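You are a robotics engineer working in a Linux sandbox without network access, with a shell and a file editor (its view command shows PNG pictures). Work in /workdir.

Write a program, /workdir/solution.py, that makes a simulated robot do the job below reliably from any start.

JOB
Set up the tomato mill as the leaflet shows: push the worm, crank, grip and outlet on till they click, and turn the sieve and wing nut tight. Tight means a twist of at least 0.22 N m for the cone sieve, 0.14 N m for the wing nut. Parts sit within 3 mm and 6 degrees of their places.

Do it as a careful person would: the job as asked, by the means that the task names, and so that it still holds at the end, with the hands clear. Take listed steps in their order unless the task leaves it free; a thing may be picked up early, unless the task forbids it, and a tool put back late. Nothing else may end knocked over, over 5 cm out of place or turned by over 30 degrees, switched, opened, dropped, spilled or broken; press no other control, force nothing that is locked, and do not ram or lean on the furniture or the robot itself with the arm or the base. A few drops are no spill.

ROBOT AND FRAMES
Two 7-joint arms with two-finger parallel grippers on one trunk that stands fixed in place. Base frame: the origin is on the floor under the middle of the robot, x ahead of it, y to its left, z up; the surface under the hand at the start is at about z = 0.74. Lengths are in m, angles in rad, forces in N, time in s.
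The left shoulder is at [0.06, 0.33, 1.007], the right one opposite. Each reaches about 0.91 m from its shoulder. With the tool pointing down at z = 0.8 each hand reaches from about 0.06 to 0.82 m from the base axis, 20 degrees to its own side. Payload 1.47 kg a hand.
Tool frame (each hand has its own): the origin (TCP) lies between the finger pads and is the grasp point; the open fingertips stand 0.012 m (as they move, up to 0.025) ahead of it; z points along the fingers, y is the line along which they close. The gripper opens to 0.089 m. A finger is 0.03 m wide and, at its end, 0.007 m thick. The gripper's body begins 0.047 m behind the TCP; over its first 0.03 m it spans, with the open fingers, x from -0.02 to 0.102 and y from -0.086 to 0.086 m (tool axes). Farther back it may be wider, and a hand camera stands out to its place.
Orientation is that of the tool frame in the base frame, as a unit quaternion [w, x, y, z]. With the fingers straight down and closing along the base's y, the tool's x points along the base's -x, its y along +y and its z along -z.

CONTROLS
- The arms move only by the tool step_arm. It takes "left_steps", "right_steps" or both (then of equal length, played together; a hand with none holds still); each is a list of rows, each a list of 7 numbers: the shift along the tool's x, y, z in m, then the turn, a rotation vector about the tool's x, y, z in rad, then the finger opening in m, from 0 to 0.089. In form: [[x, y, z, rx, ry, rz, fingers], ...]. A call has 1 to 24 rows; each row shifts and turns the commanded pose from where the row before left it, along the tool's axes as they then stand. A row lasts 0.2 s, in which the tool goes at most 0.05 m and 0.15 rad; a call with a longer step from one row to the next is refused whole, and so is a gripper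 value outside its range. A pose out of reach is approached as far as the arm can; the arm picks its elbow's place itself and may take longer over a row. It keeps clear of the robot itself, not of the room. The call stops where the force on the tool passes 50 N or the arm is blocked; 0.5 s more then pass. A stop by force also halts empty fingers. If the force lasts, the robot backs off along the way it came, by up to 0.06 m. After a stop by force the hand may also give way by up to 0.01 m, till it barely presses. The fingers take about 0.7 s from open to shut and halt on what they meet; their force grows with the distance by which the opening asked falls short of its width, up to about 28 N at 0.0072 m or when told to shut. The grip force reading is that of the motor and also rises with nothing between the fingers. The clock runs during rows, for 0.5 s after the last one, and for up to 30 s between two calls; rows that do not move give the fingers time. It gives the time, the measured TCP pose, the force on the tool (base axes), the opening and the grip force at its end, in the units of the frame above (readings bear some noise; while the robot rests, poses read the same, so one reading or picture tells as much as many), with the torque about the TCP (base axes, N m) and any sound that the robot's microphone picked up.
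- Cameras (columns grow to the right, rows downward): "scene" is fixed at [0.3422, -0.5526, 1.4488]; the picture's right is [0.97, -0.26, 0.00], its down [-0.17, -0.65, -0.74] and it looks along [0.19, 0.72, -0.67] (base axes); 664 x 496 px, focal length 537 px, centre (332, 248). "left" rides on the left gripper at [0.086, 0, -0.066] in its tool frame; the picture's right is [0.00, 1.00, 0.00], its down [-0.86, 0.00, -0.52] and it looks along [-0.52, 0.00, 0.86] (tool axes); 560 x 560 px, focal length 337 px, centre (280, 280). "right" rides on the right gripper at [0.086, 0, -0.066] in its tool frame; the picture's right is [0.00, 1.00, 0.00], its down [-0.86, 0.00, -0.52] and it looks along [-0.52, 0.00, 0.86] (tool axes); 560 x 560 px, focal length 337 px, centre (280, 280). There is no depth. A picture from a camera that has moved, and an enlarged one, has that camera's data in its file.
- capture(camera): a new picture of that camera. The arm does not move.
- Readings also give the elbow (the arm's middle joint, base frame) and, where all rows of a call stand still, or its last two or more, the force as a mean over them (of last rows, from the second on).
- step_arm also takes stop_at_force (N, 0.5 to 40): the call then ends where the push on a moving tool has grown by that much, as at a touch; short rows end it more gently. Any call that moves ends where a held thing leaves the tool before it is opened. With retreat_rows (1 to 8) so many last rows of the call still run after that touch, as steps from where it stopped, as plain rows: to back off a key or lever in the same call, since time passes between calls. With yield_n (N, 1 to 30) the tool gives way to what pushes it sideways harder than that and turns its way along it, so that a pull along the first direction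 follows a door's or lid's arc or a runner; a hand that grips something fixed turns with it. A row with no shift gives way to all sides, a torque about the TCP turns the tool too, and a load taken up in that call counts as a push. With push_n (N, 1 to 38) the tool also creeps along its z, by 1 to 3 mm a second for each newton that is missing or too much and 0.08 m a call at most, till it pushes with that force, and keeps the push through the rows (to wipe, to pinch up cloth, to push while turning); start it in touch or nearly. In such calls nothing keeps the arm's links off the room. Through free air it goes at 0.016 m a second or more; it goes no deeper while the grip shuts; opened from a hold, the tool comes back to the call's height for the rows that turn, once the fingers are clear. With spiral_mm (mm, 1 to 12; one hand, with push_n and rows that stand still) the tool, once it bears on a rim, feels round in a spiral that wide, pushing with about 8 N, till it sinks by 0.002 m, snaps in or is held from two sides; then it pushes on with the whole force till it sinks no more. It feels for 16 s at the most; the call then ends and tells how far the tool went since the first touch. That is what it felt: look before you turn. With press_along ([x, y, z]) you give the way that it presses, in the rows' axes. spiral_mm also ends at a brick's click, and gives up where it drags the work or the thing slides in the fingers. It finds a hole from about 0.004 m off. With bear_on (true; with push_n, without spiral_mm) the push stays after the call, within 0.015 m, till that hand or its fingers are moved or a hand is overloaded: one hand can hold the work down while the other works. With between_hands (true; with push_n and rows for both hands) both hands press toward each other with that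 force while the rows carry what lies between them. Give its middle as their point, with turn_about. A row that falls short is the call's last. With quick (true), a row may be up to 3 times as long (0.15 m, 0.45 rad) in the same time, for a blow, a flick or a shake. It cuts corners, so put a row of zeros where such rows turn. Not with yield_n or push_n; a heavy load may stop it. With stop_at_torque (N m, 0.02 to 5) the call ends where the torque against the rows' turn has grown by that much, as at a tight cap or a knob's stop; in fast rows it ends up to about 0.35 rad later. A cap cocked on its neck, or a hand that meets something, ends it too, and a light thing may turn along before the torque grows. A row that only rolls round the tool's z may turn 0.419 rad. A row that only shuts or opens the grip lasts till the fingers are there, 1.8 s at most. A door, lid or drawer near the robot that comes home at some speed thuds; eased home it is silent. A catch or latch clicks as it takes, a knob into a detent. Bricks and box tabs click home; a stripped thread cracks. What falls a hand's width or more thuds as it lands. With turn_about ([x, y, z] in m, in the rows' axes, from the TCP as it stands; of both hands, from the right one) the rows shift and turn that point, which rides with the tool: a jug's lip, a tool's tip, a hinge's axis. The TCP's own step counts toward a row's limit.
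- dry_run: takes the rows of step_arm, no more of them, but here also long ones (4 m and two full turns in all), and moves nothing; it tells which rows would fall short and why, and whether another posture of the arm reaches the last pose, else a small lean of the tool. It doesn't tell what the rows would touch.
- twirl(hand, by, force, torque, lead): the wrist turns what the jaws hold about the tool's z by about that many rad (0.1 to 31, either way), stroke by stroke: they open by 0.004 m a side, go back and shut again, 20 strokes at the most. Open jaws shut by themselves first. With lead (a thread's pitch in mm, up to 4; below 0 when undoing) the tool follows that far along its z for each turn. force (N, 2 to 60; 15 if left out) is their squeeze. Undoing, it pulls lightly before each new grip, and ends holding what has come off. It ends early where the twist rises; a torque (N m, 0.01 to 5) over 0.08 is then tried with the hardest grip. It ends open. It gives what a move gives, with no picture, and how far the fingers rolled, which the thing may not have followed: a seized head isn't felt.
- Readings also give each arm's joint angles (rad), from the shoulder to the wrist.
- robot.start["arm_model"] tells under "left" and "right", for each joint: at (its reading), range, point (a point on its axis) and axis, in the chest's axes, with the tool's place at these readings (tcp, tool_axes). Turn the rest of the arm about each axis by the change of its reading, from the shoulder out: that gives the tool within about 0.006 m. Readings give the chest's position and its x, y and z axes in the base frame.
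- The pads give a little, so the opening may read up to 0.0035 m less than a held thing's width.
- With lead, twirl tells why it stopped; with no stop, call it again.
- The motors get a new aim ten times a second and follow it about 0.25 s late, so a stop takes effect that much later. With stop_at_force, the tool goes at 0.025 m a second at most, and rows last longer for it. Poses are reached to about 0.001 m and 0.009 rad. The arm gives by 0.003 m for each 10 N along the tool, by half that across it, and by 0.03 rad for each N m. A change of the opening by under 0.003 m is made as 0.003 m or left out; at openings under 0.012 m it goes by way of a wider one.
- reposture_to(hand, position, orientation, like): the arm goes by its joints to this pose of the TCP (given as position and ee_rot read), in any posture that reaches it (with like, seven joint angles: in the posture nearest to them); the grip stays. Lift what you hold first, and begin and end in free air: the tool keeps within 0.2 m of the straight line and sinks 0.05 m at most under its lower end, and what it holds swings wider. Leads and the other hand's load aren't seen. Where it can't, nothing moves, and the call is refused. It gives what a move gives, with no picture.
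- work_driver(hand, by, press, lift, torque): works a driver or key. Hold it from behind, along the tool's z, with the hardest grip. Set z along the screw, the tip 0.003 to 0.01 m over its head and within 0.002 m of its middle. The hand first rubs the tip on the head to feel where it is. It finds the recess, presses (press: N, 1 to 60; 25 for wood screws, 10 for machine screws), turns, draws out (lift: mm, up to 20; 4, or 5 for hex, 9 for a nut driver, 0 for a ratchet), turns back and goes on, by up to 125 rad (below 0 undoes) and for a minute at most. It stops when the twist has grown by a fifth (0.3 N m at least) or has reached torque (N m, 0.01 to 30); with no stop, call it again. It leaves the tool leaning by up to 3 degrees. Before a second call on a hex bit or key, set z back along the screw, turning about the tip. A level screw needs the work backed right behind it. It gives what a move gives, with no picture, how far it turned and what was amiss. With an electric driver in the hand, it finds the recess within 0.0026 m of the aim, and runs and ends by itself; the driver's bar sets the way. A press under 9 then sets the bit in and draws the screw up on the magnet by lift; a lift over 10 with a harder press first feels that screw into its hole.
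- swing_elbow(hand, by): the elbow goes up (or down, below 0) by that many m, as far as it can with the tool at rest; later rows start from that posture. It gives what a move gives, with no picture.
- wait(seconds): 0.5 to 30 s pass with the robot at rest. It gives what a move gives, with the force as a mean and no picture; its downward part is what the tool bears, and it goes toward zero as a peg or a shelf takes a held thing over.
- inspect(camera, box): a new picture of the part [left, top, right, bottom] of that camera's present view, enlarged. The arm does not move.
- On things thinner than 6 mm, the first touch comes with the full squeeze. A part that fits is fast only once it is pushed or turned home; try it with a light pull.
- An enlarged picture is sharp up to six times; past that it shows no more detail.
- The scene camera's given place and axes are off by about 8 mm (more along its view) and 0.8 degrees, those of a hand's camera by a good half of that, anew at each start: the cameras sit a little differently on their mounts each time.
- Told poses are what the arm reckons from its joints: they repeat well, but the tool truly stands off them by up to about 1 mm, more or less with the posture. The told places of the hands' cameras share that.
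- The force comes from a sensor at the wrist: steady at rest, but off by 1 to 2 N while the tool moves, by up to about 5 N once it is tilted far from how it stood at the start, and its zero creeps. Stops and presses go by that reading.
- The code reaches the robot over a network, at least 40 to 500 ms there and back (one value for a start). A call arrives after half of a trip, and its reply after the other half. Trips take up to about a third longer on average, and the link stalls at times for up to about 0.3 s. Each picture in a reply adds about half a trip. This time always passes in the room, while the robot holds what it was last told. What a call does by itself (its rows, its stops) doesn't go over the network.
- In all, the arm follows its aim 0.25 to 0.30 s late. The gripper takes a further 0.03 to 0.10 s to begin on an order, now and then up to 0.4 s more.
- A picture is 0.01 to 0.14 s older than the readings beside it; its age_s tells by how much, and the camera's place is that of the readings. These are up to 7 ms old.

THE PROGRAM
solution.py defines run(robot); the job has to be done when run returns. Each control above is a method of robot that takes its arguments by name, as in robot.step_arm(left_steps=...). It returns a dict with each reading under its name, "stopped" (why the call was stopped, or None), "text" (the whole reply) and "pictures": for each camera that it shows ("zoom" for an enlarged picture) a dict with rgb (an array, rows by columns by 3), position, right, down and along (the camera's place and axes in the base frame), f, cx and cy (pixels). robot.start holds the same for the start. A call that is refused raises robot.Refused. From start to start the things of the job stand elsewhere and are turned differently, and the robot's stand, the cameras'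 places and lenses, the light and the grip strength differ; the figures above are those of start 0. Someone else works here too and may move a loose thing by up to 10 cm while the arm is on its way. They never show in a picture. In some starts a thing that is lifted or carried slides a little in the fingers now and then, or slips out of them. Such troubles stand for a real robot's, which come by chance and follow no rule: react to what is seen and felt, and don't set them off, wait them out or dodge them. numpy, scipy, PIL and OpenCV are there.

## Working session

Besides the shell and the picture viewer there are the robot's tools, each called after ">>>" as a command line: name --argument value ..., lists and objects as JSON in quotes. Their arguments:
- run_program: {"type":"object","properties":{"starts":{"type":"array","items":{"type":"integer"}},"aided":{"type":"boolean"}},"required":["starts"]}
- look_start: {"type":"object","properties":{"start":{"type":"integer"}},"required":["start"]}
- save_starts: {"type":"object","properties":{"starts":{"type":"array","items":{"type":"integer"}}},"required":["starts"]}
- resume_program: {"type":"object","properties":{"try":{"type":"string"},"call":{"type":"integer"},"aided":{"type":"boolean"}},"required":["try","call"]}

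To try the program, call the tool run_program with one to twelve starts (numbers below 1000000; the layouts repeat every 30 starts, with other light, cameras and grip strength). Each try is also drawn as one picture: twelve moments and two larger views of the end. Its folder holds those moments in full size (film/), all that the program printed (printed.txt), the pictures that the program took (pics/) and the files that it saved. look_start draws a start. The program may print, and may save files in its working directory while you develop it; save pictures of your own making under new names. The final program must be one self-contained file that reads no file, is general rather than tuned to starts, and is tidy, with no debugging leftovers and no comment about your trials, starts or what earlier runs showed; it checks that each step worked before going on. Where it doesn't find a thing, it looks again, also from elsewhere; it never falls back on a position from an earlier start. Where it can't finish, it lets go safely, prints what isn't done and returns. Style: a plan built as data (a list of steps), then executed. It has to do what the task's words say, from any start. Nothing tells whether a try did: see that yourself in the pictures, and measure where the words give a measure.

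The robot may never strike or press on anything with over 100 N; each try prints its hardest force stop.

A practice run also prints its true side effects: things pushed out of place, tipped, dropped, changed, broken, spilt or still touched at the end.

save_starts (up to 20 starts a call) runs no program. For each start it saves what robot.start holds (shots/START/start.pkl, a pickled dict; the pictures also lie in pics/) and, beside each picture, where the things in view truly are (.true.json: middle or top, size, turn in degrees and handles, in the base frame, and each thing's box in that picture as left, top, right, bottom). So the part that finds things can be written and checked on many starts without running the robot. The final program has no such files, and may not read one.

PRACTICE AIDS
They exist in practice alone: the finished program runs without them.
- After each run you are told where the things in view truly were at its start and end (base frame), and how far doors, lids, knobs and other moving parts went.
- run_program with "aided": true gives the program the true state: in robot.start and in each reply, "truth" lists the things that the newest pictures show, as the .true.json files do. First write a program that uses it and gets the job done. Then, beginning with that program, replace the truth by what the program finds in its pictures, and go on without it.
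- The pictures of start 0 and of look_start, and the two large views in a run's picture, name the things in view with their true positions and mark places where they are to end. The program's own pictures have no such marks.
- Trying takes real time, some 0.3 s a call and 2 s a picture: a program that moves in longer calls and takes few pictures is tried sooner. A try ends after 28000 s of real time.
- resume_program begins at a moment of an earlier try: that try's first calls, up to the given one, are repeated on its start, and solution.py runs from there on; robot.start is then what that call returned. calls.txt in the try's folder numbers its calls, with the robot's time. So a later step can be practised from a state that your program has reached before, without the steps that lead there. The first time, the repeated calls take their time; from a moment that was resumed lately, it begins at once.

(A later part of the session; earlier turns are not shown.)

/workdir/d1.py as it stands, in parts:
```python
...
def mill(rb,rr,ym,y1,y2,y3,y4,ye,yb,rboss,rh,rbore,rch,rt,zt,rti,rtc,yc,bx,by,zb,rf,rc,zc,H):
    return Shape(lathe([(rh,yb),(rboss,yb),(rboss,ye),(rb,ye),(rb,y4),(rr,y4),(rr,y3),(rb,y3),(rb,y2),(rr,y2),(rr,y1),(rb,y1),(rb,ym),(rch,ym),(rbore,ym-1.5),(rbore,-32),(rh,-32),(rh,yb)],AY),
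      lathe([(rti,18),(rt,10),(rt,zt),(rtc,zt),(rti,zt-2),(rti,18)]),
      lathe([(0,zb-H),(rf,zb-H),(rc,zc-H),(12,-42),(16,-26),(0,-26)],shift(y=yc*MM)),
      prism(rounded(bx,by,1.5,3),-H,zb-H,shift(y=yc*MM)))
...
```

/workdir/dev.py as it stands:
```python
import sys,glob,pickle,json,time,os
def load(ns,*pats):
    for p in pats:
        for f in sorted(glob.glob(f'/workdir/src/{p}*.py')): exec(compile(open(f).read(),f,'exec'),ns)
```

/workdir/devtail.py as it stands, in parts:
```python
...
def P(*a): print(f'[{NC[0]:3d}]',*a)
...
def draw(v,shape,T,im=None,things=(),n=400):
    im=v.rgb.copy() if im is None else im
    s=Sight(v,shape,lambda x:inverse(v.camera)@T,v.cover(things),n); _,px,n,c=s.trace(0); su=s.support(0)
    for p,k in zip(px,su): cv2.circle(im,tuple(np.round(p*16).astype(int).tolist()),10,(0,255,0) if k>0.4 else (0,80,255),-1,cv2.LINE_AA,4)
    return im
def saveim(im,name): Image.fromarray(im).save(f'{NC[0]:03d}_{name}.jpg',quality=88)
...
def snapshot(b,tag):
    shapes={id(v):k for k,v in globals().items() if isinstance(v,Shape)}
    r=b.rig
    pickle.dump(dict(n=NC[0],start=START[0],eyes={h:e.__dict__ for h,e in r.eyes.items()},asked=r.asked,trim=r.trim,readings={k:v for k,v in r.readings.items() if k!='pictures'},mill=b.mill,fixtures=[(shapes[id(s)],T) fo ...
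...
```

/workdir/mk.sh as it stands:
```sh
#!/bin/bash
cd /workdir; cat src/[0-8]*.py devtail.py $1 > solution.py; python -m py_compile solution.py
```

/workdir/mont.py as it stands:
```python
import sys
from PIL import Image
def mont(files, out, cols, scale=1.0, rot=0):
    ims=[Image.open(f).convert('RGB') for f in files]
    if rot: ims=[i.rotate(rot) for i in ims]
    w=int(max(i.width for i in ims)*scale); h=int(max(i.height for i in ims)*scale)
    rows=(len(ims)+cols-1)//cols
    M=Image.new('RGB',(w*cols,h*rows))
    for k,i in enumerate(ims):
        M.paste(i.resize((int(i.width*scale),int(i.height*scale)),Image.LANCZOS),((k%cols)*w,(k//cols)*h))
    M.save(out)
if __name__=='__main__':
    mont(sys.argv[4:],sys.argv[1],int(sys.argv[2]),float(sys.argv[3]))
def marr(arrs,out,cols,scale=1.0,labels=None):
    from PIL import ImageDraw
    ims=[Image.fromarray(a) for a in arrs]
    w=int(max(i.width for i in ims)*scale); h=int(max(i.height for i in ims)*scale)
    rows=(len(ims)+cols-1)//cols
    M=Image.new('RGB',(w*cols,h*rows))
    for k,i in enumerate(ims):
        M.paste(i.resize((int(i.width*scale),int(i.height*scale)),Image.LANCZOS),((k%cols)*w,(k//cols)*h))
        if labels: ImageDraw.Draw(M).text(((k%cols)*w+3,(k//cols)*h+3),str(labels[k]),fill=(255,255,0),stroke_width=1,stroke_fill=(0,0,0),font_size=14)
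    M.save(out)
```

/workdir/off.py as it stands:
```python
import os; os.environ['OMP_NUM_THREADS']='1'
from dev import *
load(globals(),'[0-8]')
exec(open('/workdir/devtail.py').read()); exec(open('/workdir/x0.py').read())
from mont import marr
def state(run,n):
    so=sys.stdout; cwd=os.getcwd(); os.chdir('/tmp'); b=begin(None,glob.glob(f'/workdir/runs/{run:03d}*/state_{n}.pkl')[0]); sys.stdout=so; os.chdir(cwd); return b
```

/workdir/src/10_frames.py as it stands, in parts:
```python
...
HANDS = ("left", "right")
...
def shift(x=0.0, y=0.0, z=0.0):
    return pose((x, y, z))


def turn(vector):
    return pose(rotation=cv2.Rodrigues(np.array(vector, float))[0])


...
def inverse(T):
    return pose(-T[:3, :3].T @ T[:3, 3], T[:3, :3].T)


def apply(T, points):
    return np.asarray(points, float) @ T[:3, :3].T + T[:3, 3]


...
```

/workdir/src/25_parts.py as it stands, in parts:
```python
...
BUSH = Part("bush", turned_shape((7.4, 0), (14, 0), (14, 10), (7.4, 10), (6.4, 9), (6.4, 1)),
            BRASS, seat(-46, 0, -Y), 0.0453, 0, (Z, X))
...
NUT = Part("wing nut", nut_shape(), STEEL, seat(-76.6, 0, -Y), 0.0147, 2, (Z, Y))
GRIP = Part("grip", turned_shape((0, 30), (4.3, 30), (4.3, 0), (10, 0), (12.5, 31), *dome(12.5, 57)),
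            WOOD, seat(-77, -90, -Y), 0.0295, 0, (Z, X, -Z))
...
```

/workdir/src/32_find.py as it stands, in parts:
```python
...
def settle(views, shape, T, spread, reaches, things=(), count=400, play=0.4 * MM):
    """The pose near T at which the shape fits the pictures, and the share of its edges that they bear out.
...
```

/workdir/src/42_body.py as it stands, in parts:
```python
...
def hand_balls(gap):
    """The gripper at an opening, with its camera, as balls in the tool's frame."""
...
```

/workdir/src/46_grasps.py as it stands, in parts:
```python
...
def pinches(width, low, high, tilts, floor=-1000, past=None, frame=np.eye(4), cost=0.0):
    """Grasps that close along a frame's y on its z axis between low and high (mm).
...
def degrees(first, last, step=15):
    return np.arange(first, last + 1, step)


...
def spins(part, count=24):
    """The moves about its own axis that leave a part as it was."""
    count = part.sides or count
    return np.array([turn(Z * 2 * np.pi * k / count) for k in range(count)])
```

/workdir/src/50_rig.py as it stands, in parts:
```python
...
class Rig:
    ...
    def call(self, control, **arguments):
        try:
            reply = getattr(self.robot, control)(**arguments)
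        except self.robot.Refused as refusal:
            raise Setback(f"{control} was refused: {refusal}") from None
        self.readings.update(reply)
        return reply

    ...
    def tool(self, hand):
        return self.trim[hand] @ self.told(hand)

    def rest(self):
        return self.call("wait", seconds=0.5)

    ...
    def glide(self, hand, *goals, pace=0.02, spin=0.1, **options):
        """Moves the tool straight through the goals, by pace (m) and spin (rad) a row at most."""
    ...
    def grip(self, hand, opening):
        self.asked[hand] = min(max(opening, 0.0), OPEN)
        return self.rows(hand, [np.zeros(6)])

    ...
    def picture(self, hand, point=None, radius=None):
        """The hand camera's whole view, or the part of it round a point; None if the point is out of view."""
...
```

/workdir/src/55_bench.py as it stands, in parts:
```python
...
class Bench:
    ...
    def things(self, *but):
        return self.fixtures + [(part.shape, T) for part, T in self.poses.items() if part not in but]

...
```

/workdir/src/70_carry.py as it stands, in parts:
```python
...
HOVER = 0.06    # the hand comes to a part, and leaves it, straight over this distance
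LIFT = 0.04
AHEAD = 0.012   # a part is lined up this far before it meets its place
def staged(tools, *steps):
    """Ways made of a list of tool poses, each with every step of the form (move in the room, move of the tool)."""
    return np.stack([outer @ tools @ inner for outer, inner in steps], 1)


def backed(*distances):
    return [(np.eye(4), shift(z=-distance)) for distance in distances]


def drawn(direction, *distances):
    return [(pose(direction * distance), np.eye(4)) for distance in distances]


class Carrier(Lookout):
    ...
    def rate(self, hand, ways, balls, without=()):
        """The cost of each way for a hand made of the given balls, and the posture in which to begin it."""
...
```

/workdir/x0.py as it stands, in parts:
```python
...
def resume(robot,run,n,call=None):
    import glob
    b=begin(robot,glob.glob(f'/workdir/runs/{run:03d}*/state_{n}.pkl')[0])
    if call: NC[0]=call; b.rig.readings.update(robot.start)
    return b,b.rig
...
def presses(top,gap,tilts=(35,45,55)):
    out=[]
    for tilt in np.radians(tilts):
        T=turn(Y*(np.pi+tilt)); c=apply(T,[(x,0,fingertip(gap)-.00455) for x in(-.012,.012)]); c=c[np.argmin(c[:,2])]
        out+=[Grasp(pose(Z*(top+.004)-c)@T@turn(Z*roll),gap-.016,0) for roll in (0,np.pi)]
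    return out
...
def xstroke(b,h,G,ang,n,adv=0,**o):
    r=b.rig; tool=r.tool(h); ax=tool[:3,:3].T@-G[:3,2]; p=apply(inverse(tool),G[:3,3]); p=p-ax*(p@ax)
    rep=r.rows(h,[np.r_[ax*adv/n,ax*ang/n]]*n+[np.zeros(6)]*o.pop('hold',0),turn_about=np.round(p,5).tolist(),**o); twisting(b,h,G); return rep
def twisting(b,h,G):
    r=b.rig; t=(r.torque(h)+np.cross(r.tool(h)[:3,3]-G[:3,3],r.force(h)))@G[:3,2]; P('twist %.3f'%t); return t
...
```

```bash
cd /workdir && ./sh 220 4 0.5 | sed 's/turn_about: [^]]*]//'
```

```text
/workdir/runs/031_start0
 272 t=441.8 r p=[ -43.28 -103.84 28.54] F=[ 0.1 -0.2 -0.1] M=[0.04 0.03 0.06] g=44.9/0.1 
 273 t=442.9 r {stop_at_force: 3} p=[ -38.87 -103.52 16.85] F=[ 0. -0.3 0.3] M=[0.02 0.07 0.06] g=44.9/0.0 
[274] TRUTH wing nut [ -0.31 -91.35 -0.02] yaw 0.0 tilt 90 {}
[274] twist -0.082
[274] SNAPSHOT behind real 4s cpu 2s
 275 t=446.1 r {stop_at_force: 15} p=[ -29.99 -103.29 23.5 ] F=[-2. 0.7 0.7] M=[0.02 0.03 0.05] g=45.1/0.0 
[275] twist -0.004
 276 t=449.0 r {stop_at_force: 15} p=[ -20.69 -103.21 23.9 ] F=[-1.7 -1. 2.2] M=[ 0. -0.02 -0.01] g=45.1/0.1 
[276] twist 0.015
 277 t=451.9 r {stop_at_force: 15} p=[ -13.69 -103.72 20.41] F=[-1.1 -0.6 1.9] M=[ 0.01 -0.03 0. ] g=44.9/0.1 
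[277] twist 0.027
 278 t=454.8 r {stop_at_force: 15} p=[ -11.29 -103.61 14.21] F=[ 1.2 -0.7 1.3] M=[ 0.02 -0.03 0.01] g=45.1/1.0 
[278] twist -0.002
 279 t=458.9 r p=[ -61.17 -103.19 -7.72] F=[ 0. -0.3 0. ] M=[0.03 0.05 0.08] g=44.9/0.1 
 280 t=459.7 r p=[ -61.07 -103.49 -8.92] F=[ 0.3 -0.3 0.1] M=[0.03 0.08 0.08] g=44.9/0.1 
 281 t=460.9 r {stop_at_force: 3} p=[ -48.97 -103.41 -7.31] F=[-1.9 -0.2 -0.5] M=[0.05 0.05 0.13] g=44.9/0.0 
[282] TRUTH wing nut [ -0.31 -91.35 -0.02] yaw 0.0 tilt 90 {}
[282] twist -0.041
[282] SNAPSHOT behind real 18s cpu 2s
 283 t=464.1 r {stop_at_force: 15} p=[ -42.64 -103.48 11.55] F=[-1.8 0. -0.2] M=[0.03 0.05 0.07] g=44.9/0.1 
[283] twist -0.021
 284 t=467.0 r {stop_at_force: 15} p=[ -28.83 -104.11 22.54] F=[-2. -1.2 -0.2] M=[0.02 0.04 0. ] g=45.1/0.0 
[284] twist 0.011
 285 t=469.9 r {stop_at_force: 15} p=[ -14.73 -104.14 22.43] F=[-1.9 0.3 2.3] M=[ 0.01 -0.03 0.02] g=45.5/0.1 
[285] twist 0.039
 286 t=472.8 r {stop_at_force: 15} p=[ -8.74 -104.15 13.72] F=[-0.2 0. 0.3] M=[-0.02 0. 0.02] g=44.9/0.0 
[286] twist 0.000
 287 t=476.9 r p=[ -61.05 -104.03 -8.44] F=[ 0.2 -0.1 0.5] M=[0. 0.11 0.07] g=44.9/0.0 
 288 t=477.8 r p=[ -60.95 -103.63 -7.44] F=[ 0.1 -0.3 -0.1] M=[0.04 0.04 0.08] g=44.9/0.1 
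 289 t=479.0 r {stop_at_force: 3} p=[ -48.95 -102.86 -8.65] F=[-1.5 -0.9 -0.8] M=[0.03 0.05 0.04] g=44.9/0.1 
[290] TRUTH wing nut [ -0.31 -90.35 -0.02] yaw -180.0 tilt 90 {}
[290] twist -0.023
[290] SNAPSHOT behind real 32s cpu 2s
 291 t=482.2 r {stop_at_force: 15} p=[ -44.24 -103.28 11.9 ] F=[-0.2 -0.2 0. ] M=[0.01 0.02 0.04] g=44.9/0.1 
[291] twist -0.018
 292 t=485.1 r {stop_at_force: 15} p=[ -31.44 -102.91 22.8 ] F=[-1.9 0.7 0.4] M=[-0.02 0.03 0.03] g=45.1/0.0 
[292] twist 0.001
 293 t=488.0 r {stop_at_force: 15} p=[ -17.04 -103.12 22.6 ] F=[-2.1 0.2 2.1] M=[ 0.02 -0.05 0.02] g=45.5/0.0 
[293] twist 0.062
 294 t=490.9 r {stop_at_force: 15} p=[ -7.14 -102.42 21.2 ] F=[4.1 1.1 9.2] M=[ 0.11 -0.18 -0.02] g=47.5/3.5 
[294] twist 0.028
 295 t=494.9 r p=[ -65.34 -105.5 -14.6 ] F=[ 0.1 -0.1 0.1] M=[0. 0.05 0.06] g=43.1/0.0 
 296 t=495.8 r p=[ -61.04 -103.32 -8.1 ] F=[ 0.3 -0.3 -0.2] M=[0.03 0.05 0.08] g=43.1/0.0 
 297 t=497.2 r {stop_at_force: 3} p=[ -56.14 -103.72 -8.4 ] F=[-0.1 -0.5 0. ] M=[0.03 0.08 0.09] g=43.1/0.2 STOP | stopped in row 1 (right hand): dF
[298] TRUTH wing nut [ -0.31 -90.35 -0.02] yaw 0.0 tilt 90 {}
[298] twist -0.081
[298] SNAPSHOT behind real 47s cpu 2s
 299 t=500.4 r {stop_at_force: 15} p=[ -50.71 -102.63 10.7 ] F=[ 0.1 -0.1 0.1] M=[0. 0.06 0.05] g=46.0/0.2 
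[299] twist -0.066
 300 t=503.2 r {stop_at_force: 15} p=[ -37.4 -103.23 21.09] F=[ 0.1 -0.1 0.4] M=[-0.01 0.07 0.04] g=46.0/0.0 
[300] twist -0.087
 301 t=506.1 r {stop_at_force: 15} p=[ -23.4 -103.35 21.58] F=[ 0.3 -0.4 2.4] M=[ 0. -0.07 0. ] g=46.4/0.9 
[301] twist 0.008
 302 t=509.0 r {stop_at_force: 15} p=[ -14.11 -104.27 15.28] F=[6.6 0.3 4.1] M=[ 0.06 -0.2 -0.07] g=45.1/4.1 
[302] twist 0.042
 303 t=513.1 r p=[ -65.52 -103.13 -10.19] F=[ 0.2 -0.1 -0.2] M=[0.02 0.04 0.07] g=44.0/0.0 
 304 t=514.0 r p=[ -60.72 -103.53 -7.79] F=[ 0. -0.2 0.2] M=[0.01 0.06 0.05] g=44.0/0.1 
 305 t=515.2 r {stop_at_force: 3} p=[ -48.62 -103.45 -8.4 ] F=[ 0.4 -0.3 0. ] M=[0.03 0.08 0.09] g=44.0/0.1 
[306] TRUTH wing nut [ -0.31 -90.35 -0.02] yaw 0.0 tilt 90 {}
[306] twist -0.077
[306] SNAPSHOT behind real 58s cpu 2s
 307 t=518.3 r {stop_at_force: 15} p=[ -43.67 -103.39 11.97] F=[-0.3 -0.1 0. ] M=[0.03 0.04 0.07] g=43.6/0.0 
[307] twist -0.036
 308 t=521.2 r {stop_at_force: 15} p=[ -30.48 -103.51 22.78] F=[-1.8 -0.1 0. ] M=[-0.01 0.08 0.04] g=44.0/0.1 
[308] twist -0.039
 309 t=524.1 r {stop_at_force: 15} p=[ -16.58 -103.82 22.68] F=[-1.6 -0.4 2.5] M=[-0.01 -0.01 0. ] g=44.4/0.1 
[309] twist 0.005
 310 t=527.0 r {stop_at_force: 15} p=[ -9.97 -104.41 13.69] F=[-0.1 -0.2 0.5] M=[-0.01 -0.03 0.01] g=44.0/0.1 
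[310] twist 0.026
 311 t=531.1 r p=[ -60.76 -102.67 -7.83] F=[ 0.4 -0.3 0.2] M=[0.01 0.11 0.09] g=44.0/0.0 
 312 t=531.9 r p=[ -61.47 -103.76 -7.74] F=[ 0.4 -0.1 0.1] M=[0.01 0.1 0.07] g=44.0/0.0 
 313 t=533.2 r {stop_at_force: 3} p=[ -47.86 -103.47 -8.63] F=[-0.3 -0.3 0. ] M=[0. 0.06 0.05] g=44.0/0.0 
[314] TRUTH wing nut [ -0.31 -89.35 -0.02] yaw -180.0 tilt 90 {}
[314] twist -0.062
[314] SNAPSHOT behind real 72s cpu 2s
 315 t=536.3 r {stop_at_force: 15} p=[ -43.37 -103.63 11.6 ] F=[ 0.1 -0.2 0.3] M=[0. 0.07 0.05] g=44.0/0.0 
[315] twist -0.084
 316 t=539.2 r {stop_at_force: 15} p=[ -30.36 -103.26 22.6 ] F=[-2.2 0.9 0.8] M=[-0.04 0.02 0.03] g=44.0/0.1 
[316] twist 0.006
 317 t=542.1 r {stop_at_force: 15} p=[ -16.36 -103.27 22.39] F=[-1.4 -1. 3.2] M=[ 0. -0.05 -0.01] g=44.9/0.4 
[317] twist 0.029
 318 t=545.0 r {stop_at_force: 15} p=[ -6.76 -102.59 20.88] F=[4.6 1.9 9.7] M=[ 0.07 -0.21 -0.05] g=46.4/3.7 
[318] twist 0.049
 319 t=549.1 r p=[ -65.19 -104.67 -14.88] F=[ 0.1 -0.4 0.3] M=[0.03 0.08 0.09] g=44.0/0.1 
 320 t=549.9 r p=[ -61.38 -104.09 -8.09] F=[ 0. -0.3 0.1] M=[0.02 0.05 0.07] g=44.0/0.0 
 321 t=551.2 r {stop_at_force: 3} p=[ -55.28 -104.19 -8.09] F=[ 0.2 -0.2 0.4] M=[0.01 0.09 0.07] g=44.0/0.0 STOP | stopped in row 1 (right hand): dF
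[322] TRUTH wing nut [ -0.31 -88.35 -0.02] yaw 0.0 tilt 90 {}
[322] twist -0.110
[322] SNAPSHOT behind real 85s cpu 3s
 323 t=554.4 r {stop_at_force: 15} p=[ -50.38 -103.75 11.7 ] F=[ 0.2 -0.1 0.1] M=[0. 0.07 0.04] g=44.0/0.1 
[323] twist -0.077
 324 t=557.2 r {stop_at_force: 15} p=[ -36.46 -103.45 22.57] F=[0. 0.1 0.3] M=[-0.02 0.04 0.02] g=44.0/0.0 
[324] twist -0.051
 325 t=560.1 r {stop_at_force: 15} p=[ -22.16 -103.35 22.44] F=[ 0.6 -0.1 3. ] M=[-0.01 -0.07 0. ] g=44.0/1.4 
[325] twist -0.010
 326 t=563.0 r {stop_at_force: 15} p=[ -13.97 -103.95 15.92] F=[7.9 1.7 3.3] M=[ 0.07 -0.22 -0.08] g=45.5/4.7 
[326] twist 0.048
 327 t=567.1 r p=[ -64.83 -103.24 -9.37] F=[0.6 0. 0.2] M=[0.01 0.12 0.07] g=44.0/0.0 
 328 t=568.0 r p=[ -60.72 -103.65 -8.38] F=[ 0.3 -0.4 0.1] M=[0.03 0.08 0.1 ] g=44.0/0.1 
 329 t=569.2 r {stop_at_force: 3} p=[ -48.02 -103.95 -8.1 ] F=[ 0.1 -0.4 0. ] M=[0.03 0.05 0.09] g=44.0/0.2 
[330] TRUTH wing nut [ -0.31 -88.35 -0.02] yaw 0.0 tilt 90 {}
[330] twist -0.049
[330] SNAPSHOT behind real 96s cpu 3s
 331 t=572.3 r {stop_at_force: 15} p=[ -43.97 -103.27 10.88] F=[-0.3 -0.2 -0.1] M=[0.03 0.07 0.08] g=43.6/0.1 
[331] twist -0.062
 332 t=575.2 r {stop_at_force: 15} p=[ -30.66 -103.41 21.96] F=[-2. 0. 0.3] M=[0.01 0.05 0.05] g=44.0/0.0 
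[332] twist -0.015
 333 t=578.1 r {stop_at_force: 15} p=[ -16.86 -103.13 21.45] F=[-1.5 -1. 3.2] M=[ 0.04 -0.04 0.02] g=44.9/0.3 
[333] twist 0.018
 334 t=581.0 r {stop_at_force: 15} p=[ -7.26 -102.85 20.13] F=[4.2 1.4 9.8] M=[ 0.09 -0.18 -0.04] g=46.4/3.3 
[334] twist 0.025
 335 t=585.0 r p=[ -64.81 -105. -14.1 ] F=[ 0. -0.3 -0.1] M=[0.02 0.06 0.05] g=44.0/0.0 
 336 t=585.9 r p=[ -61.4 -103.21 -8.3 ] F=[ 0. -0.4 0. ] M=[0.03 0.05 0.09] g=44.0/0.1 
 337 t=587.2 r {stop_at_force: 3} p=[ -54.9 -103.43 -8.01] F=[ 0.2 -0.4 0.4] M=[0.01 0.11 0.09] g=44.0/0.2 STOP | stopped in row 1 (right hand): dF
[338] TRUTH wing nut [ -0.31 -88.35 -0.02] yaw -180.0 tilt 90 {}
[338] twist -0.130
[338] SNAPSHOT behind real 108s cpu 3s
 339 t=590.4 r {stop_at_force: 15} p=[ -50.4 -103.03 11.1 ] F=[ 0.3 -0.4 0.3] M=[0.02 0.1 0.08] g=44.0/0.0 
[339] twist -0.118
 340 t=593.3 r {stop_at_force: 15} p=[ -37.28 -103.26 22.17] F=[-0.1 -0.1 0. ] M=[0. 0.02 0.03] g=44.0/0.0 
[340] twist -0.018
 341 t=596.2 r {stop_at_force: 15} p=[ -23.17 -102.89 22.85] F=[0.4 0.4 2.4] M=[ 0.03 -0.07 0.03] g=44.0/1.6 
[341] twist 0.005
 342 t=599.1 r {stop_at_force: 15} p=[ -14.08 -104.19 19.82] F=[ 3.1 -1.4 9.6] M=[ 0.03 -0.29 -0.07] g=44.9/3.5 
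[342] twist 0.094
 343 t=603.2 r p=[ -64.45 -102.66 -13.97] F=[ 0.4 -0.5 0.3] M=[0.05 0.11 0.12] g=44.0/0.0 
[344] TRUTH wing nut [ -0.31 -88.35 -0.02] yaw -180.0 tilt 90 {}
[344] SNAPSHOT end real 117s cpu 3s
```

View /workdir/v/m1.png

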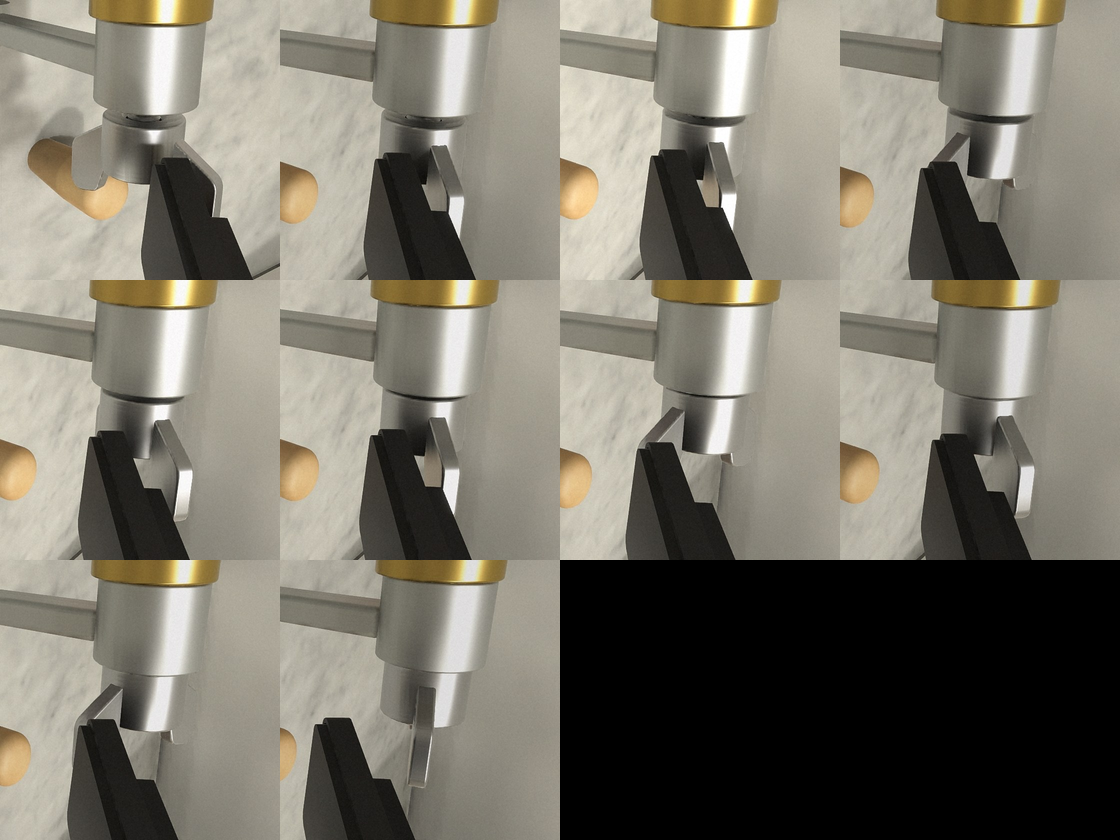

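```bash
cd /workdir && cat >> x0.py <<'E'
def xseen(b,h,part,T):
    r=b.rig; v=r.picture(h,apply(T,part.shape.middle),part.shape.radius+.012)
    T,s=max((settle([v],part.shape,T@turn(Z*a),(.001,.002,.001,.003,.2,.003),(3,2,1,.6),b.things(part)) for a in np.radians(degrees(0,160,20) if part.sides else [0])),key=lambda e:e[1])
    e=inverse(b.mill@part.seat)@T; a=np.degrees(np.arctan2(e[1,0],e[0,0])); P('seen',part.name,s,e[:3,3]*1000,'angle',a%180+180); saveim(draw(v,part.shape,T,things=b.things(part)),'seen'); return a
E
cat > e3.py <<'E'
def run(robot):
    b,r=resume(robot,31,344); part=NUT; h='right'
    G=b.mill@part.seat
    g=pinches(20,6,24,(45,),floor=2)[1]
    at=lambda a:G@turn(Z*np.radians(a))@g.tool
    r.glide(h,shift(-.01,0,.03)@r.tool(h)); r.glide(h,at(225)@shift(z=-.05)); r.rest()
    a=(xseen(b,h,part,G)-150)%180+150; assert 190<a<250
    r.glide(h,at(a)@shift(z=-.04)); r.glide(h,at(a),stop_at_force=4); r.call('wait',seconds=2); twisting(b,h,G)
    r.grip(h,0); r.call('wait',seconds=2); twisting(b,h,G); snapshot(b,'g')
    for k in range(16):
        rep=xstroke(b,h,G,np.radians(4),2); r.call('wait',seconds=2); twisting(b,h,G)
        if k%4==3: xseen(b,h,part,G)
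    r.grip(h,.056); r.call('wait',seconds=2); twisting(b,h,G); xseen(b,h,part,G)
E
./mk.sh "x0.py e3.py"
```

```text
(no output)
```

>>> resume_program --try "031_start0" --call 344

```text
start 0: the program ran to its end; ended at 692 s after 48 calls; force stops 0; side effects: none; picture: runs/032_start0/film.png
truly, at the start (base frame, m): brass bush middle [0.642, -0.152, 0.745], turned -152.0 degrees; red hopper middle [0.436, 0.39, 0.778], turned 28.0 degrees; beech pusher middle [0.498, -0.118, 0.796], turned 177.0 degrees; sauce dish middle [0.657, 0.298, 0.758], turned 63.0 degrees; skin cup middle [0.721, 0.121, 0.763], turned 150.0 degrees; white worm middle [0.431, 0.171, 0.766], turned 88.0 degrees; cone sieve middle [0.515, 0.238, 0.794], turned 110.0 degrees; skin outlet middle [0.631, 0.141, 0.759], turned -26.0 degrees; mill crank middle [0.501, -0.019, 0.752], turned -9.0 degrees; wing nut middle [0.377, -0.178, 0.753], turned 72.0 degrees; crank grip middle [0.706, -0.129, 0.768], turned -20.0 degrees; oak stave middle [0.545, -0.249, 0.801], turned -180.0 degrees; worm rest middle [0.43, 0.16, 0.751], turned -92.0 degrees
truly, at the end (base frame, m): brass bush middle [0.65, -0.032, 0.87], turned -180.0 degrees; red hopper middle [0.436, 0.39, 0.778], turned 28.0 degrees; beech pusher middle [0.498, -0.118, 0.796], turned 177.0 degrees; sauce dish middle [0.657, 0.298, 0.758], turned 63.0 degrees; skin cup middle [0.721, 0.121, 0.763], turned 150.0 degrees; white worm middle [0.65, 0.044, 0.87], turned -180.0 degrees; cone sieve middle [0.515, 0.238, 0.794], turned 110.0 degrees; skin outlet middle [0.631, 0.141, 0.759], turned -26.0 degrees; mill crank middle [0.65, -0.062, 0.825], turned 180.0 degrees; wing nut middle [0.65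, -0.07, 0.87], turned -180.0 degrees; crank grip middle [0.706, -0.129, 0.768], turned -20.0 degrees; oak stave middle [0.665, -0.249, 0.801], turned -180.0 degrees; oak stave middle [0.625, -0.249, 0.801], turned -180.0 degrees; oak stave middle [0.705, -0.249, 0.801], turned -180.0 degrees; stave holder middle [0.625, -0.275, 0.752], turned -90.0 degrees; oak stave middle [0.665, -0.301, 0.801], turned -180.0 degrees
```

```bash
cd /workdir && ./sh 220 4 0.5 | sed 's/turn_about: [^]]*]//'
```

```text
/workdir/runs/032_start0
 345 t=606.3 r p=[ -75.38 -103.61 16.51] F=[ 0.4 -0.3 0.1] M=[0.02 0.11 0.08] g=44.0/0.1 
 346 t=608.4 r p=[ -30.54 -141.37 30.62] F=[ 0.3 -0.8 -0.1] M=[0.07 0.08 0.13] g=44.0/0.0 
 347 t=609.5 wait r p=[ -30.64 -141.07 30.52] F=[ 0.2 -0.8 -0.2] M=[0.09 0.07 0.12] g=44.0/0.0 
[348] seen wing nut 0.7613428301510745 [0.63 0.9 0.1 ] angle 248.88052395620895
 349 t=612.6 r p=[ -33.66 -133.36 13.97] F=[ 0.5 -0.9 -0.3] M=[0.1 0.06 0.19] g=44.0/0.0 
 350 t=614.8 r {stop_at_force: 4} p=[ -7.83 -106.87 1.31] F=[ 0.4 -1.1 -0.1] M=[0.07 0.08 0.2 ] g=44.0/0.1 
 351 t=617.5 wait r {seconds: 2} p=[ -8.03 -106.97 1.41] F=[ 0.2 -1.1 -0.1] M=[0.07 0.07 0.19] g=44.0/0.1 
[351] twist -0.070
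 352 t=618.8 r p=[ -7.33 -106.07 2.81] F=[1.4 1.2 2.1] M=[0.14 0.02 0.16] g=20.0/27.7 
 353 t=621.5 wait r {seconds: 2} p=[ -7.33 -106.07 2.81] F=[1.4 1.1 2.1] M=[0.15 0.01 0.16] g=20.0/27.9 
[353] twist -0.029
[353] SNAPSHOT g real 104s cpu 4s
 354 t=622.5 r {} p=[ -7.63 -106.17 3.31] F=[1.6 1.5 2.5] M=[ 0.13 -0.07 0.17] g=20.0/28.6 
[354] twist 0.046
 355 t=625.2 wait r {seconds: 2} p=[ -7.53 -106.17 3.31] F=[1.5 1.7 2.5] M=[0.09 0.02 0.16] g=20.0/27.6 
[355] twist -0.044
 356 t=626.3 r {} p=[ -7.33 -105.97 3.91] F=[ 0.2 -0.5 2.5] M=[0.15 0.05 0.13] g=19.6/27.7 
[356] twist -0.069
 357 t=628.9 wait r {seconds: 2} p=[ -7.33 -105.97 3.91] F=[0.6 0.1 2.8] M=[0.15 0.06 0.16] g=19.6/27.5 
[357] twist -0.083
 358 t=630.0 r {} p=[ -6.93 -105.97 4.21] F=[1.5 1.6 2.5] M=[ 0.16 -0.04 0.12] g=19.6/27.5 
[358] twist 0.016
 359 t=632.7 wait r {seconds: 2} p=[ -6.93 -105.97 4.21] F=[1.4 1.6 2.7] M=[0.17 0.01 0.13] g=19.6/28.2 
[359] twist -0.035
 360 t=633.8 r {} p=[ -6.74 -105.97 4.91] F=[-0.2 -0.4 2.8] M=[ 0.14 -0.09 0.22] g=19.1/27.7 
[360] twist 0.072
 361 t=636.4 wait r {seconds: 2} p=[ -6.74 -105.87 4.81] F=[-1.1 -0.6 3.1] M=[ 0.23 -0.04 0.11] g=19.1/27.9 
[361] twist 0.025
[362] seen wing nut 0.5885046053570356 [-0.3 0.6 0.23] angle 238.43680364094763
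 363 t=639.4 r {} p=[ -6.13 -105.68 5.41] F=[0.3 1.6 2.5] M=[ 0.22 -0.1 0.11] g=19.1/27.6 
[363] twist 0.083
 364 t=642.1 wait r {seconds: 2} p=[ -6.23 -105.68 5.41] F=[0.1 2. 2.5] M=[ 0.26 -0.07 0.05] g=19.1/27.9 
[364] twist 0.054
 365 t=643.2 r {} p=[ -5.73 -105.68 5.91] F=[-0.4 1.7 1.7] M=[ 0.23 -0.13 0.12] g=19.1/27.7 
[365] twist 0.123
 366 t=645.9 wait r {seconds: 2} p=[ -5.83 -105.68 5.91] F=[0.3 2.3 2. ] M=[ 0.22 -0.04 0.07] g=19.1/27.2 
[366] twist 0.027
 367 t=646.9 r {} p=[ -5.43 -105.68 6.21] F=[-1.7 1.8 2.5] M=[ 0.19 -0.13 0.16] g=19.6/28.4 
[367] twist 0.127
 368 t=649.6 wait r {seconds: 2} p=[ -5.33 -105.68 6.31] F=[0. 2.1 2.4] M=[ 0.13 -0.04 0.23] g=19.6/28.2 
[368] twist 0.027
 369 t=650.7 r {} p=[ -5.13 -105.68 6.71] F=[-1.1 1.7 2.3] M=[ 0.18 -0.16 0.24] g=19.6/28.2 
[369] twist 0.156
 370 t=653.4 wait r {seconds: 2} p=[ -5.13 -105.68 6.71] F=[-0.5 2.2 2.2] M=[ 0.11 -0.09 0.28] g=19.6/28.0 
[370] twist 0.082
[371] seen wing nut 0.8061815783766059 [0.8 0.37 0.23] angle 235.2393914142811
 372 t=655.8 r {} p=[ -4.2 -105.93 6.54] F=[-1.3 2.1 1.5] M=[ 0.16 -0.13 0.15] g=19.6/28.4 
[372] twist 0.132
 373 t=658.4 wait r {seconds: 2} p=[ -4.3 -105.93 6.54] F=[-1.4 2. 1.8] M=[ 0.21 -0.09 0.08] g=19.6/27.5 
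[373] twist 0.091
 374 t=659.5 r {} p=[ -3.7 -105.93 6.84] F=[-2.6 1.7 1.3] M=[ 0.11 -0.66 0.15] g=20.5/27.7 
[374] twist 0.673
 375 t=662.2 wait r {seconds: 2} p=[ -3.7 -105.93 6.84] F=[-2.2 2. 1.5] M=[ 0.1 -0.57 0.22] g=20.5/28.1 
[375] twist 0.580
 376 t=663.2 r {} p=[ -3. -106.14 6.34] F=[-2.5 2.6 0.6] M=[-0.01 -1.1 0.04] g=22.4/28.5 
[376] twist 1.114
 377 t=665.9 wait r {seconds: 2} p=[ -3. -106.14 6.34] F=[-3.2 2.2 1.1] M=[-0.01 -1.1 0.02] g=22.4/27.6 
[377] twist 1.117
 378 t=667.0 r {} p=[ -2.5 -106.04 6.44] F=[-3.6 1.8 0.9] M=[ 0.02 -1.12 0.05] g=24.9/28.1 
[378] twist 1.141
 379 t=669.6 wait r {seconds: 2} p=[ -2.5 -105.94 6.44] F=[-3.1 1.9 0.9] M=[-0.04 -1.06 -0.01] g=24.9/28.4 
[379] twist 1.078
[380] seen wing nut 0.7482192932245473 [0.49 0.1 0.2 ] angle 233.86906642858798
 381 t=672.1 r {} p=[ -1.84 -105.72 6.12] F=[-3.5 2.8 -0.5] M=[ 0.01 -1.01 0.02] g=27.3/27.5 
[381] twist 1.032
 382 t=674.8 wait r {seconds: 2} p=[ -1.84 -105.72 6.12] F=[-3.5 2.2 -0.4] M=[ 0.03 -1. 0.05] g=27.3/27.7 
[382] twist 1.022
 383 t=675.9 r {} p=[ -1.34 -106.02 5.42] F=[-4.6 1.8 -1.6] M=[ 0.04 -0.95 -0.01] g=29.7/28.0 
[383] twist 0.977
 384 t=678.5 wait r {seconds: 2} p=[ -1.34 -106.02 5.42] F=[-5. 1.8 -1.2] M=[ 0.01 -0.91 -0.09] g=29.7/27.7 
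[384] twist 0.939
 385 t=679.6 r {} p=[ -0.64 -106.01 4.92] F=[-8.1 1.2 -0.9] M=[ 0.04 -0.9 0.05] g=31.7/27.9 
[385] twist 0.940
 386 t=682.3 wait r {seconds: 2} p=[ -0.64 -106.01 4.92] F=[-8.8 1.1 -0.6] M=[ 0.04 -0.87 0.02] g=31.7/28.1 
[386] twist 0.914
 387 t=683.4 r {} p=[ -0.54 -105.81 4.12] F=[-14.2 -1.2 -1.4] M=[ 0.09 -0.81 0.12] g=32.8/28.0 
[387] twist 0.869
 388 t=686.0 wait r {seconds: 2} p=[ -0.53 -105.81 4.02] F=[-13. -0.4 -1.3] M=[ 0.07 -0.72 0.16] g=33.2/27.9 
[388] twist 0.773
[389] seen wing nut 0.7530690536935364 [0.67 0.02 0.03] angle 233.3144420325806
 390 t=688.8 r p=[ -0.02 -105.73 4.12] F=[ 0.1 -0.7 0. ] M=[0.09 0.07 0.05] g=55.7/0.1 
 391 t=691.5 wait r {seconds: 2} p=[ -0.12 -105.73 4.12] F=[ 0. -0.8 0. ] M=[0.1 0.06 0.04] g=55.7/0.1 
[391] twist -0.060
[392] seen wing nut 0.7683844721114325 [0.68 0.01 0.08] angle 233.7803863973296
```

```bash
cd /workdir && cat > t9.py <<'E'
from off import *
b=state(32,353); r=b.rig; part=GRIP
m0=b.mill.copy(); fx=list(b.fixtures); ps=dict(b.poses)
def move(x,y):
    D=shift(x-m0[0,3],y-m0[1,3]); b.mill=D@m0; b.fixtures=[(s,D@T) for s,T in fx]; b.poses={p:D@T for p,T in ps.items() if p in b.mounted}
S=lambda c:''.join('.' if not np.isfinite(x) else str(min(9,int(x*3))) for x in c)
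gs=pinches(25,31,51,(45,52,60,67,75,90))
for h in HANDS:
  for g in gs:
    ways = staged(b.poses[GRIP]@spins(part)@g.tool, *backed(HOVER, HOVER / 2, 0), *drawn(Z, LIFT)); c,q=b.rate(h,ways,hand_balls(g.opening),(part,))
    if np.isfinite(c).any(): print('pick',h[0],'tilt %3.0f'%np.degrees(np.arctan2(-g.tool[0,2],-g.tool[2,2])),'y%+.0f'%g.tool[1,1],S(c))
for xy in (None,(.65,.02),(.5,.02),(.7,.17),(.6,.27)):
  if xy: move(*xy)
  print(xy); G=b.mill@part.seat
  for h in HANDS:
   for g in gs:
     ways = staged(G@spins(part)@g.tool, *drawn(G[:3, 2], part.travel + AHEAD, part.travel / 2), *backed(0, HOVER / 2, HOVER)); c,q=b.rate(h,ways,hand_balls(g.opening),(part,))
     if np.isfinite(c).any(): print(h[0],'tilt %3.0f'%np.degrees(np.arctan2(-g.tool[0,2],-g.tool[2,2])),'y%+.0f'%g.tool[1,1],S(c))
   for g in presses(.057,0,(45,55,65,75,90)):
     ways=staged(G@spins(BUSH)@g.tool,*drawn(G[:3,2],.015,0)); c,q=b.rate(h,ways,hand_balls(0),(part,))
     if np.isfinite(c).any(): print('   press',h[0],'tilt %3.0f'%np.degrees(np.arctan2(-g.tool[0,2],-g.tool[2,2])),'y%+.0f'%g.tool[1,1],S(c))
E
python t9.py
```

```text
pick r tilt  45 y+1 ..............8.........
None
l tilt  75 y-1 ..............6.........
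   press l tilt  75 y-1 ..............98........
   press l tilt  90 y-1 ..............0.........
r tilt  67 y-1 .............7..........
r tilt  75 y-1 ..............1.........
   press r tilt  75 y-1 ...........6.236........
   press r tilt  90 y-1 ..............1.........
(0.65, 0.02)
l tilt  75 y-1 ..............546.......
l tilt  90 y-1 ...............22.......
   press l tilt  75 y-1 ..............879.......
   press l tilt  90 y-1 ..............0113......
r tilt  67 y-1 .............7..........
r tilt  75 y-1 ..............136.......
r tilt  90 y-1 ...............21.......
   press r tilt  75 y-1 ...........6.2369.......
   press r tilt  90 y-1 ..............1112......
(0.5, 0.02)
l tilt  67 y-1 .............8..........
l tilt  75 y-1 ..............136.......
l tilt  90 y-1 ...............21.......
   press l tilt  75 y-1 .............3379.......
   press l tilt  90 y-1 ..............1112......
r tilt  67 y-1 .............8..........
r tilt  75 y-1 ..........8...436.......
r tilt  90 y-1 ...............21.......
   press r tilt  75 y-1 ...........5.4679.......
   press r tilt  90 y-1 .........52...1112......
(0.7, 0.17)
l tilt  67 y-1 .............9..........
l tilt  75 y-1 ..............135.......
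l tilt  90 y-1 ...............21.......
   press l tilt  75 y-1 .............4379.......
   press l tilt  90 y-1 ..............0013......
r tilt  67 y-1 .............7..........
r tilt  75 y-1 ..............376.......
r tilt  90 y-1 ...............21.......
   press r tilt  75 y-1 .............3499.......
   press r tilt  90 y-1 ..............0102......
(0.6, 0.27)
l tilt  67 y-1 .............6..........
l tilt  75 y-1 ..............135.......
l tilt  90 y-1 ...............21.......
   press l tilt  75 y-1 ...........6.2369.......
   press l tilt  90 y-1 ..............1013......
r tilt  67 y-1 .............7..........
r tilt  75 y-1 ..............135.......
r tilt  90 y-1 ...............21.......
   press r tilt  75 y-1 ...........9.2369.......
   press r tilt  90 y-1 ..............0002......
```

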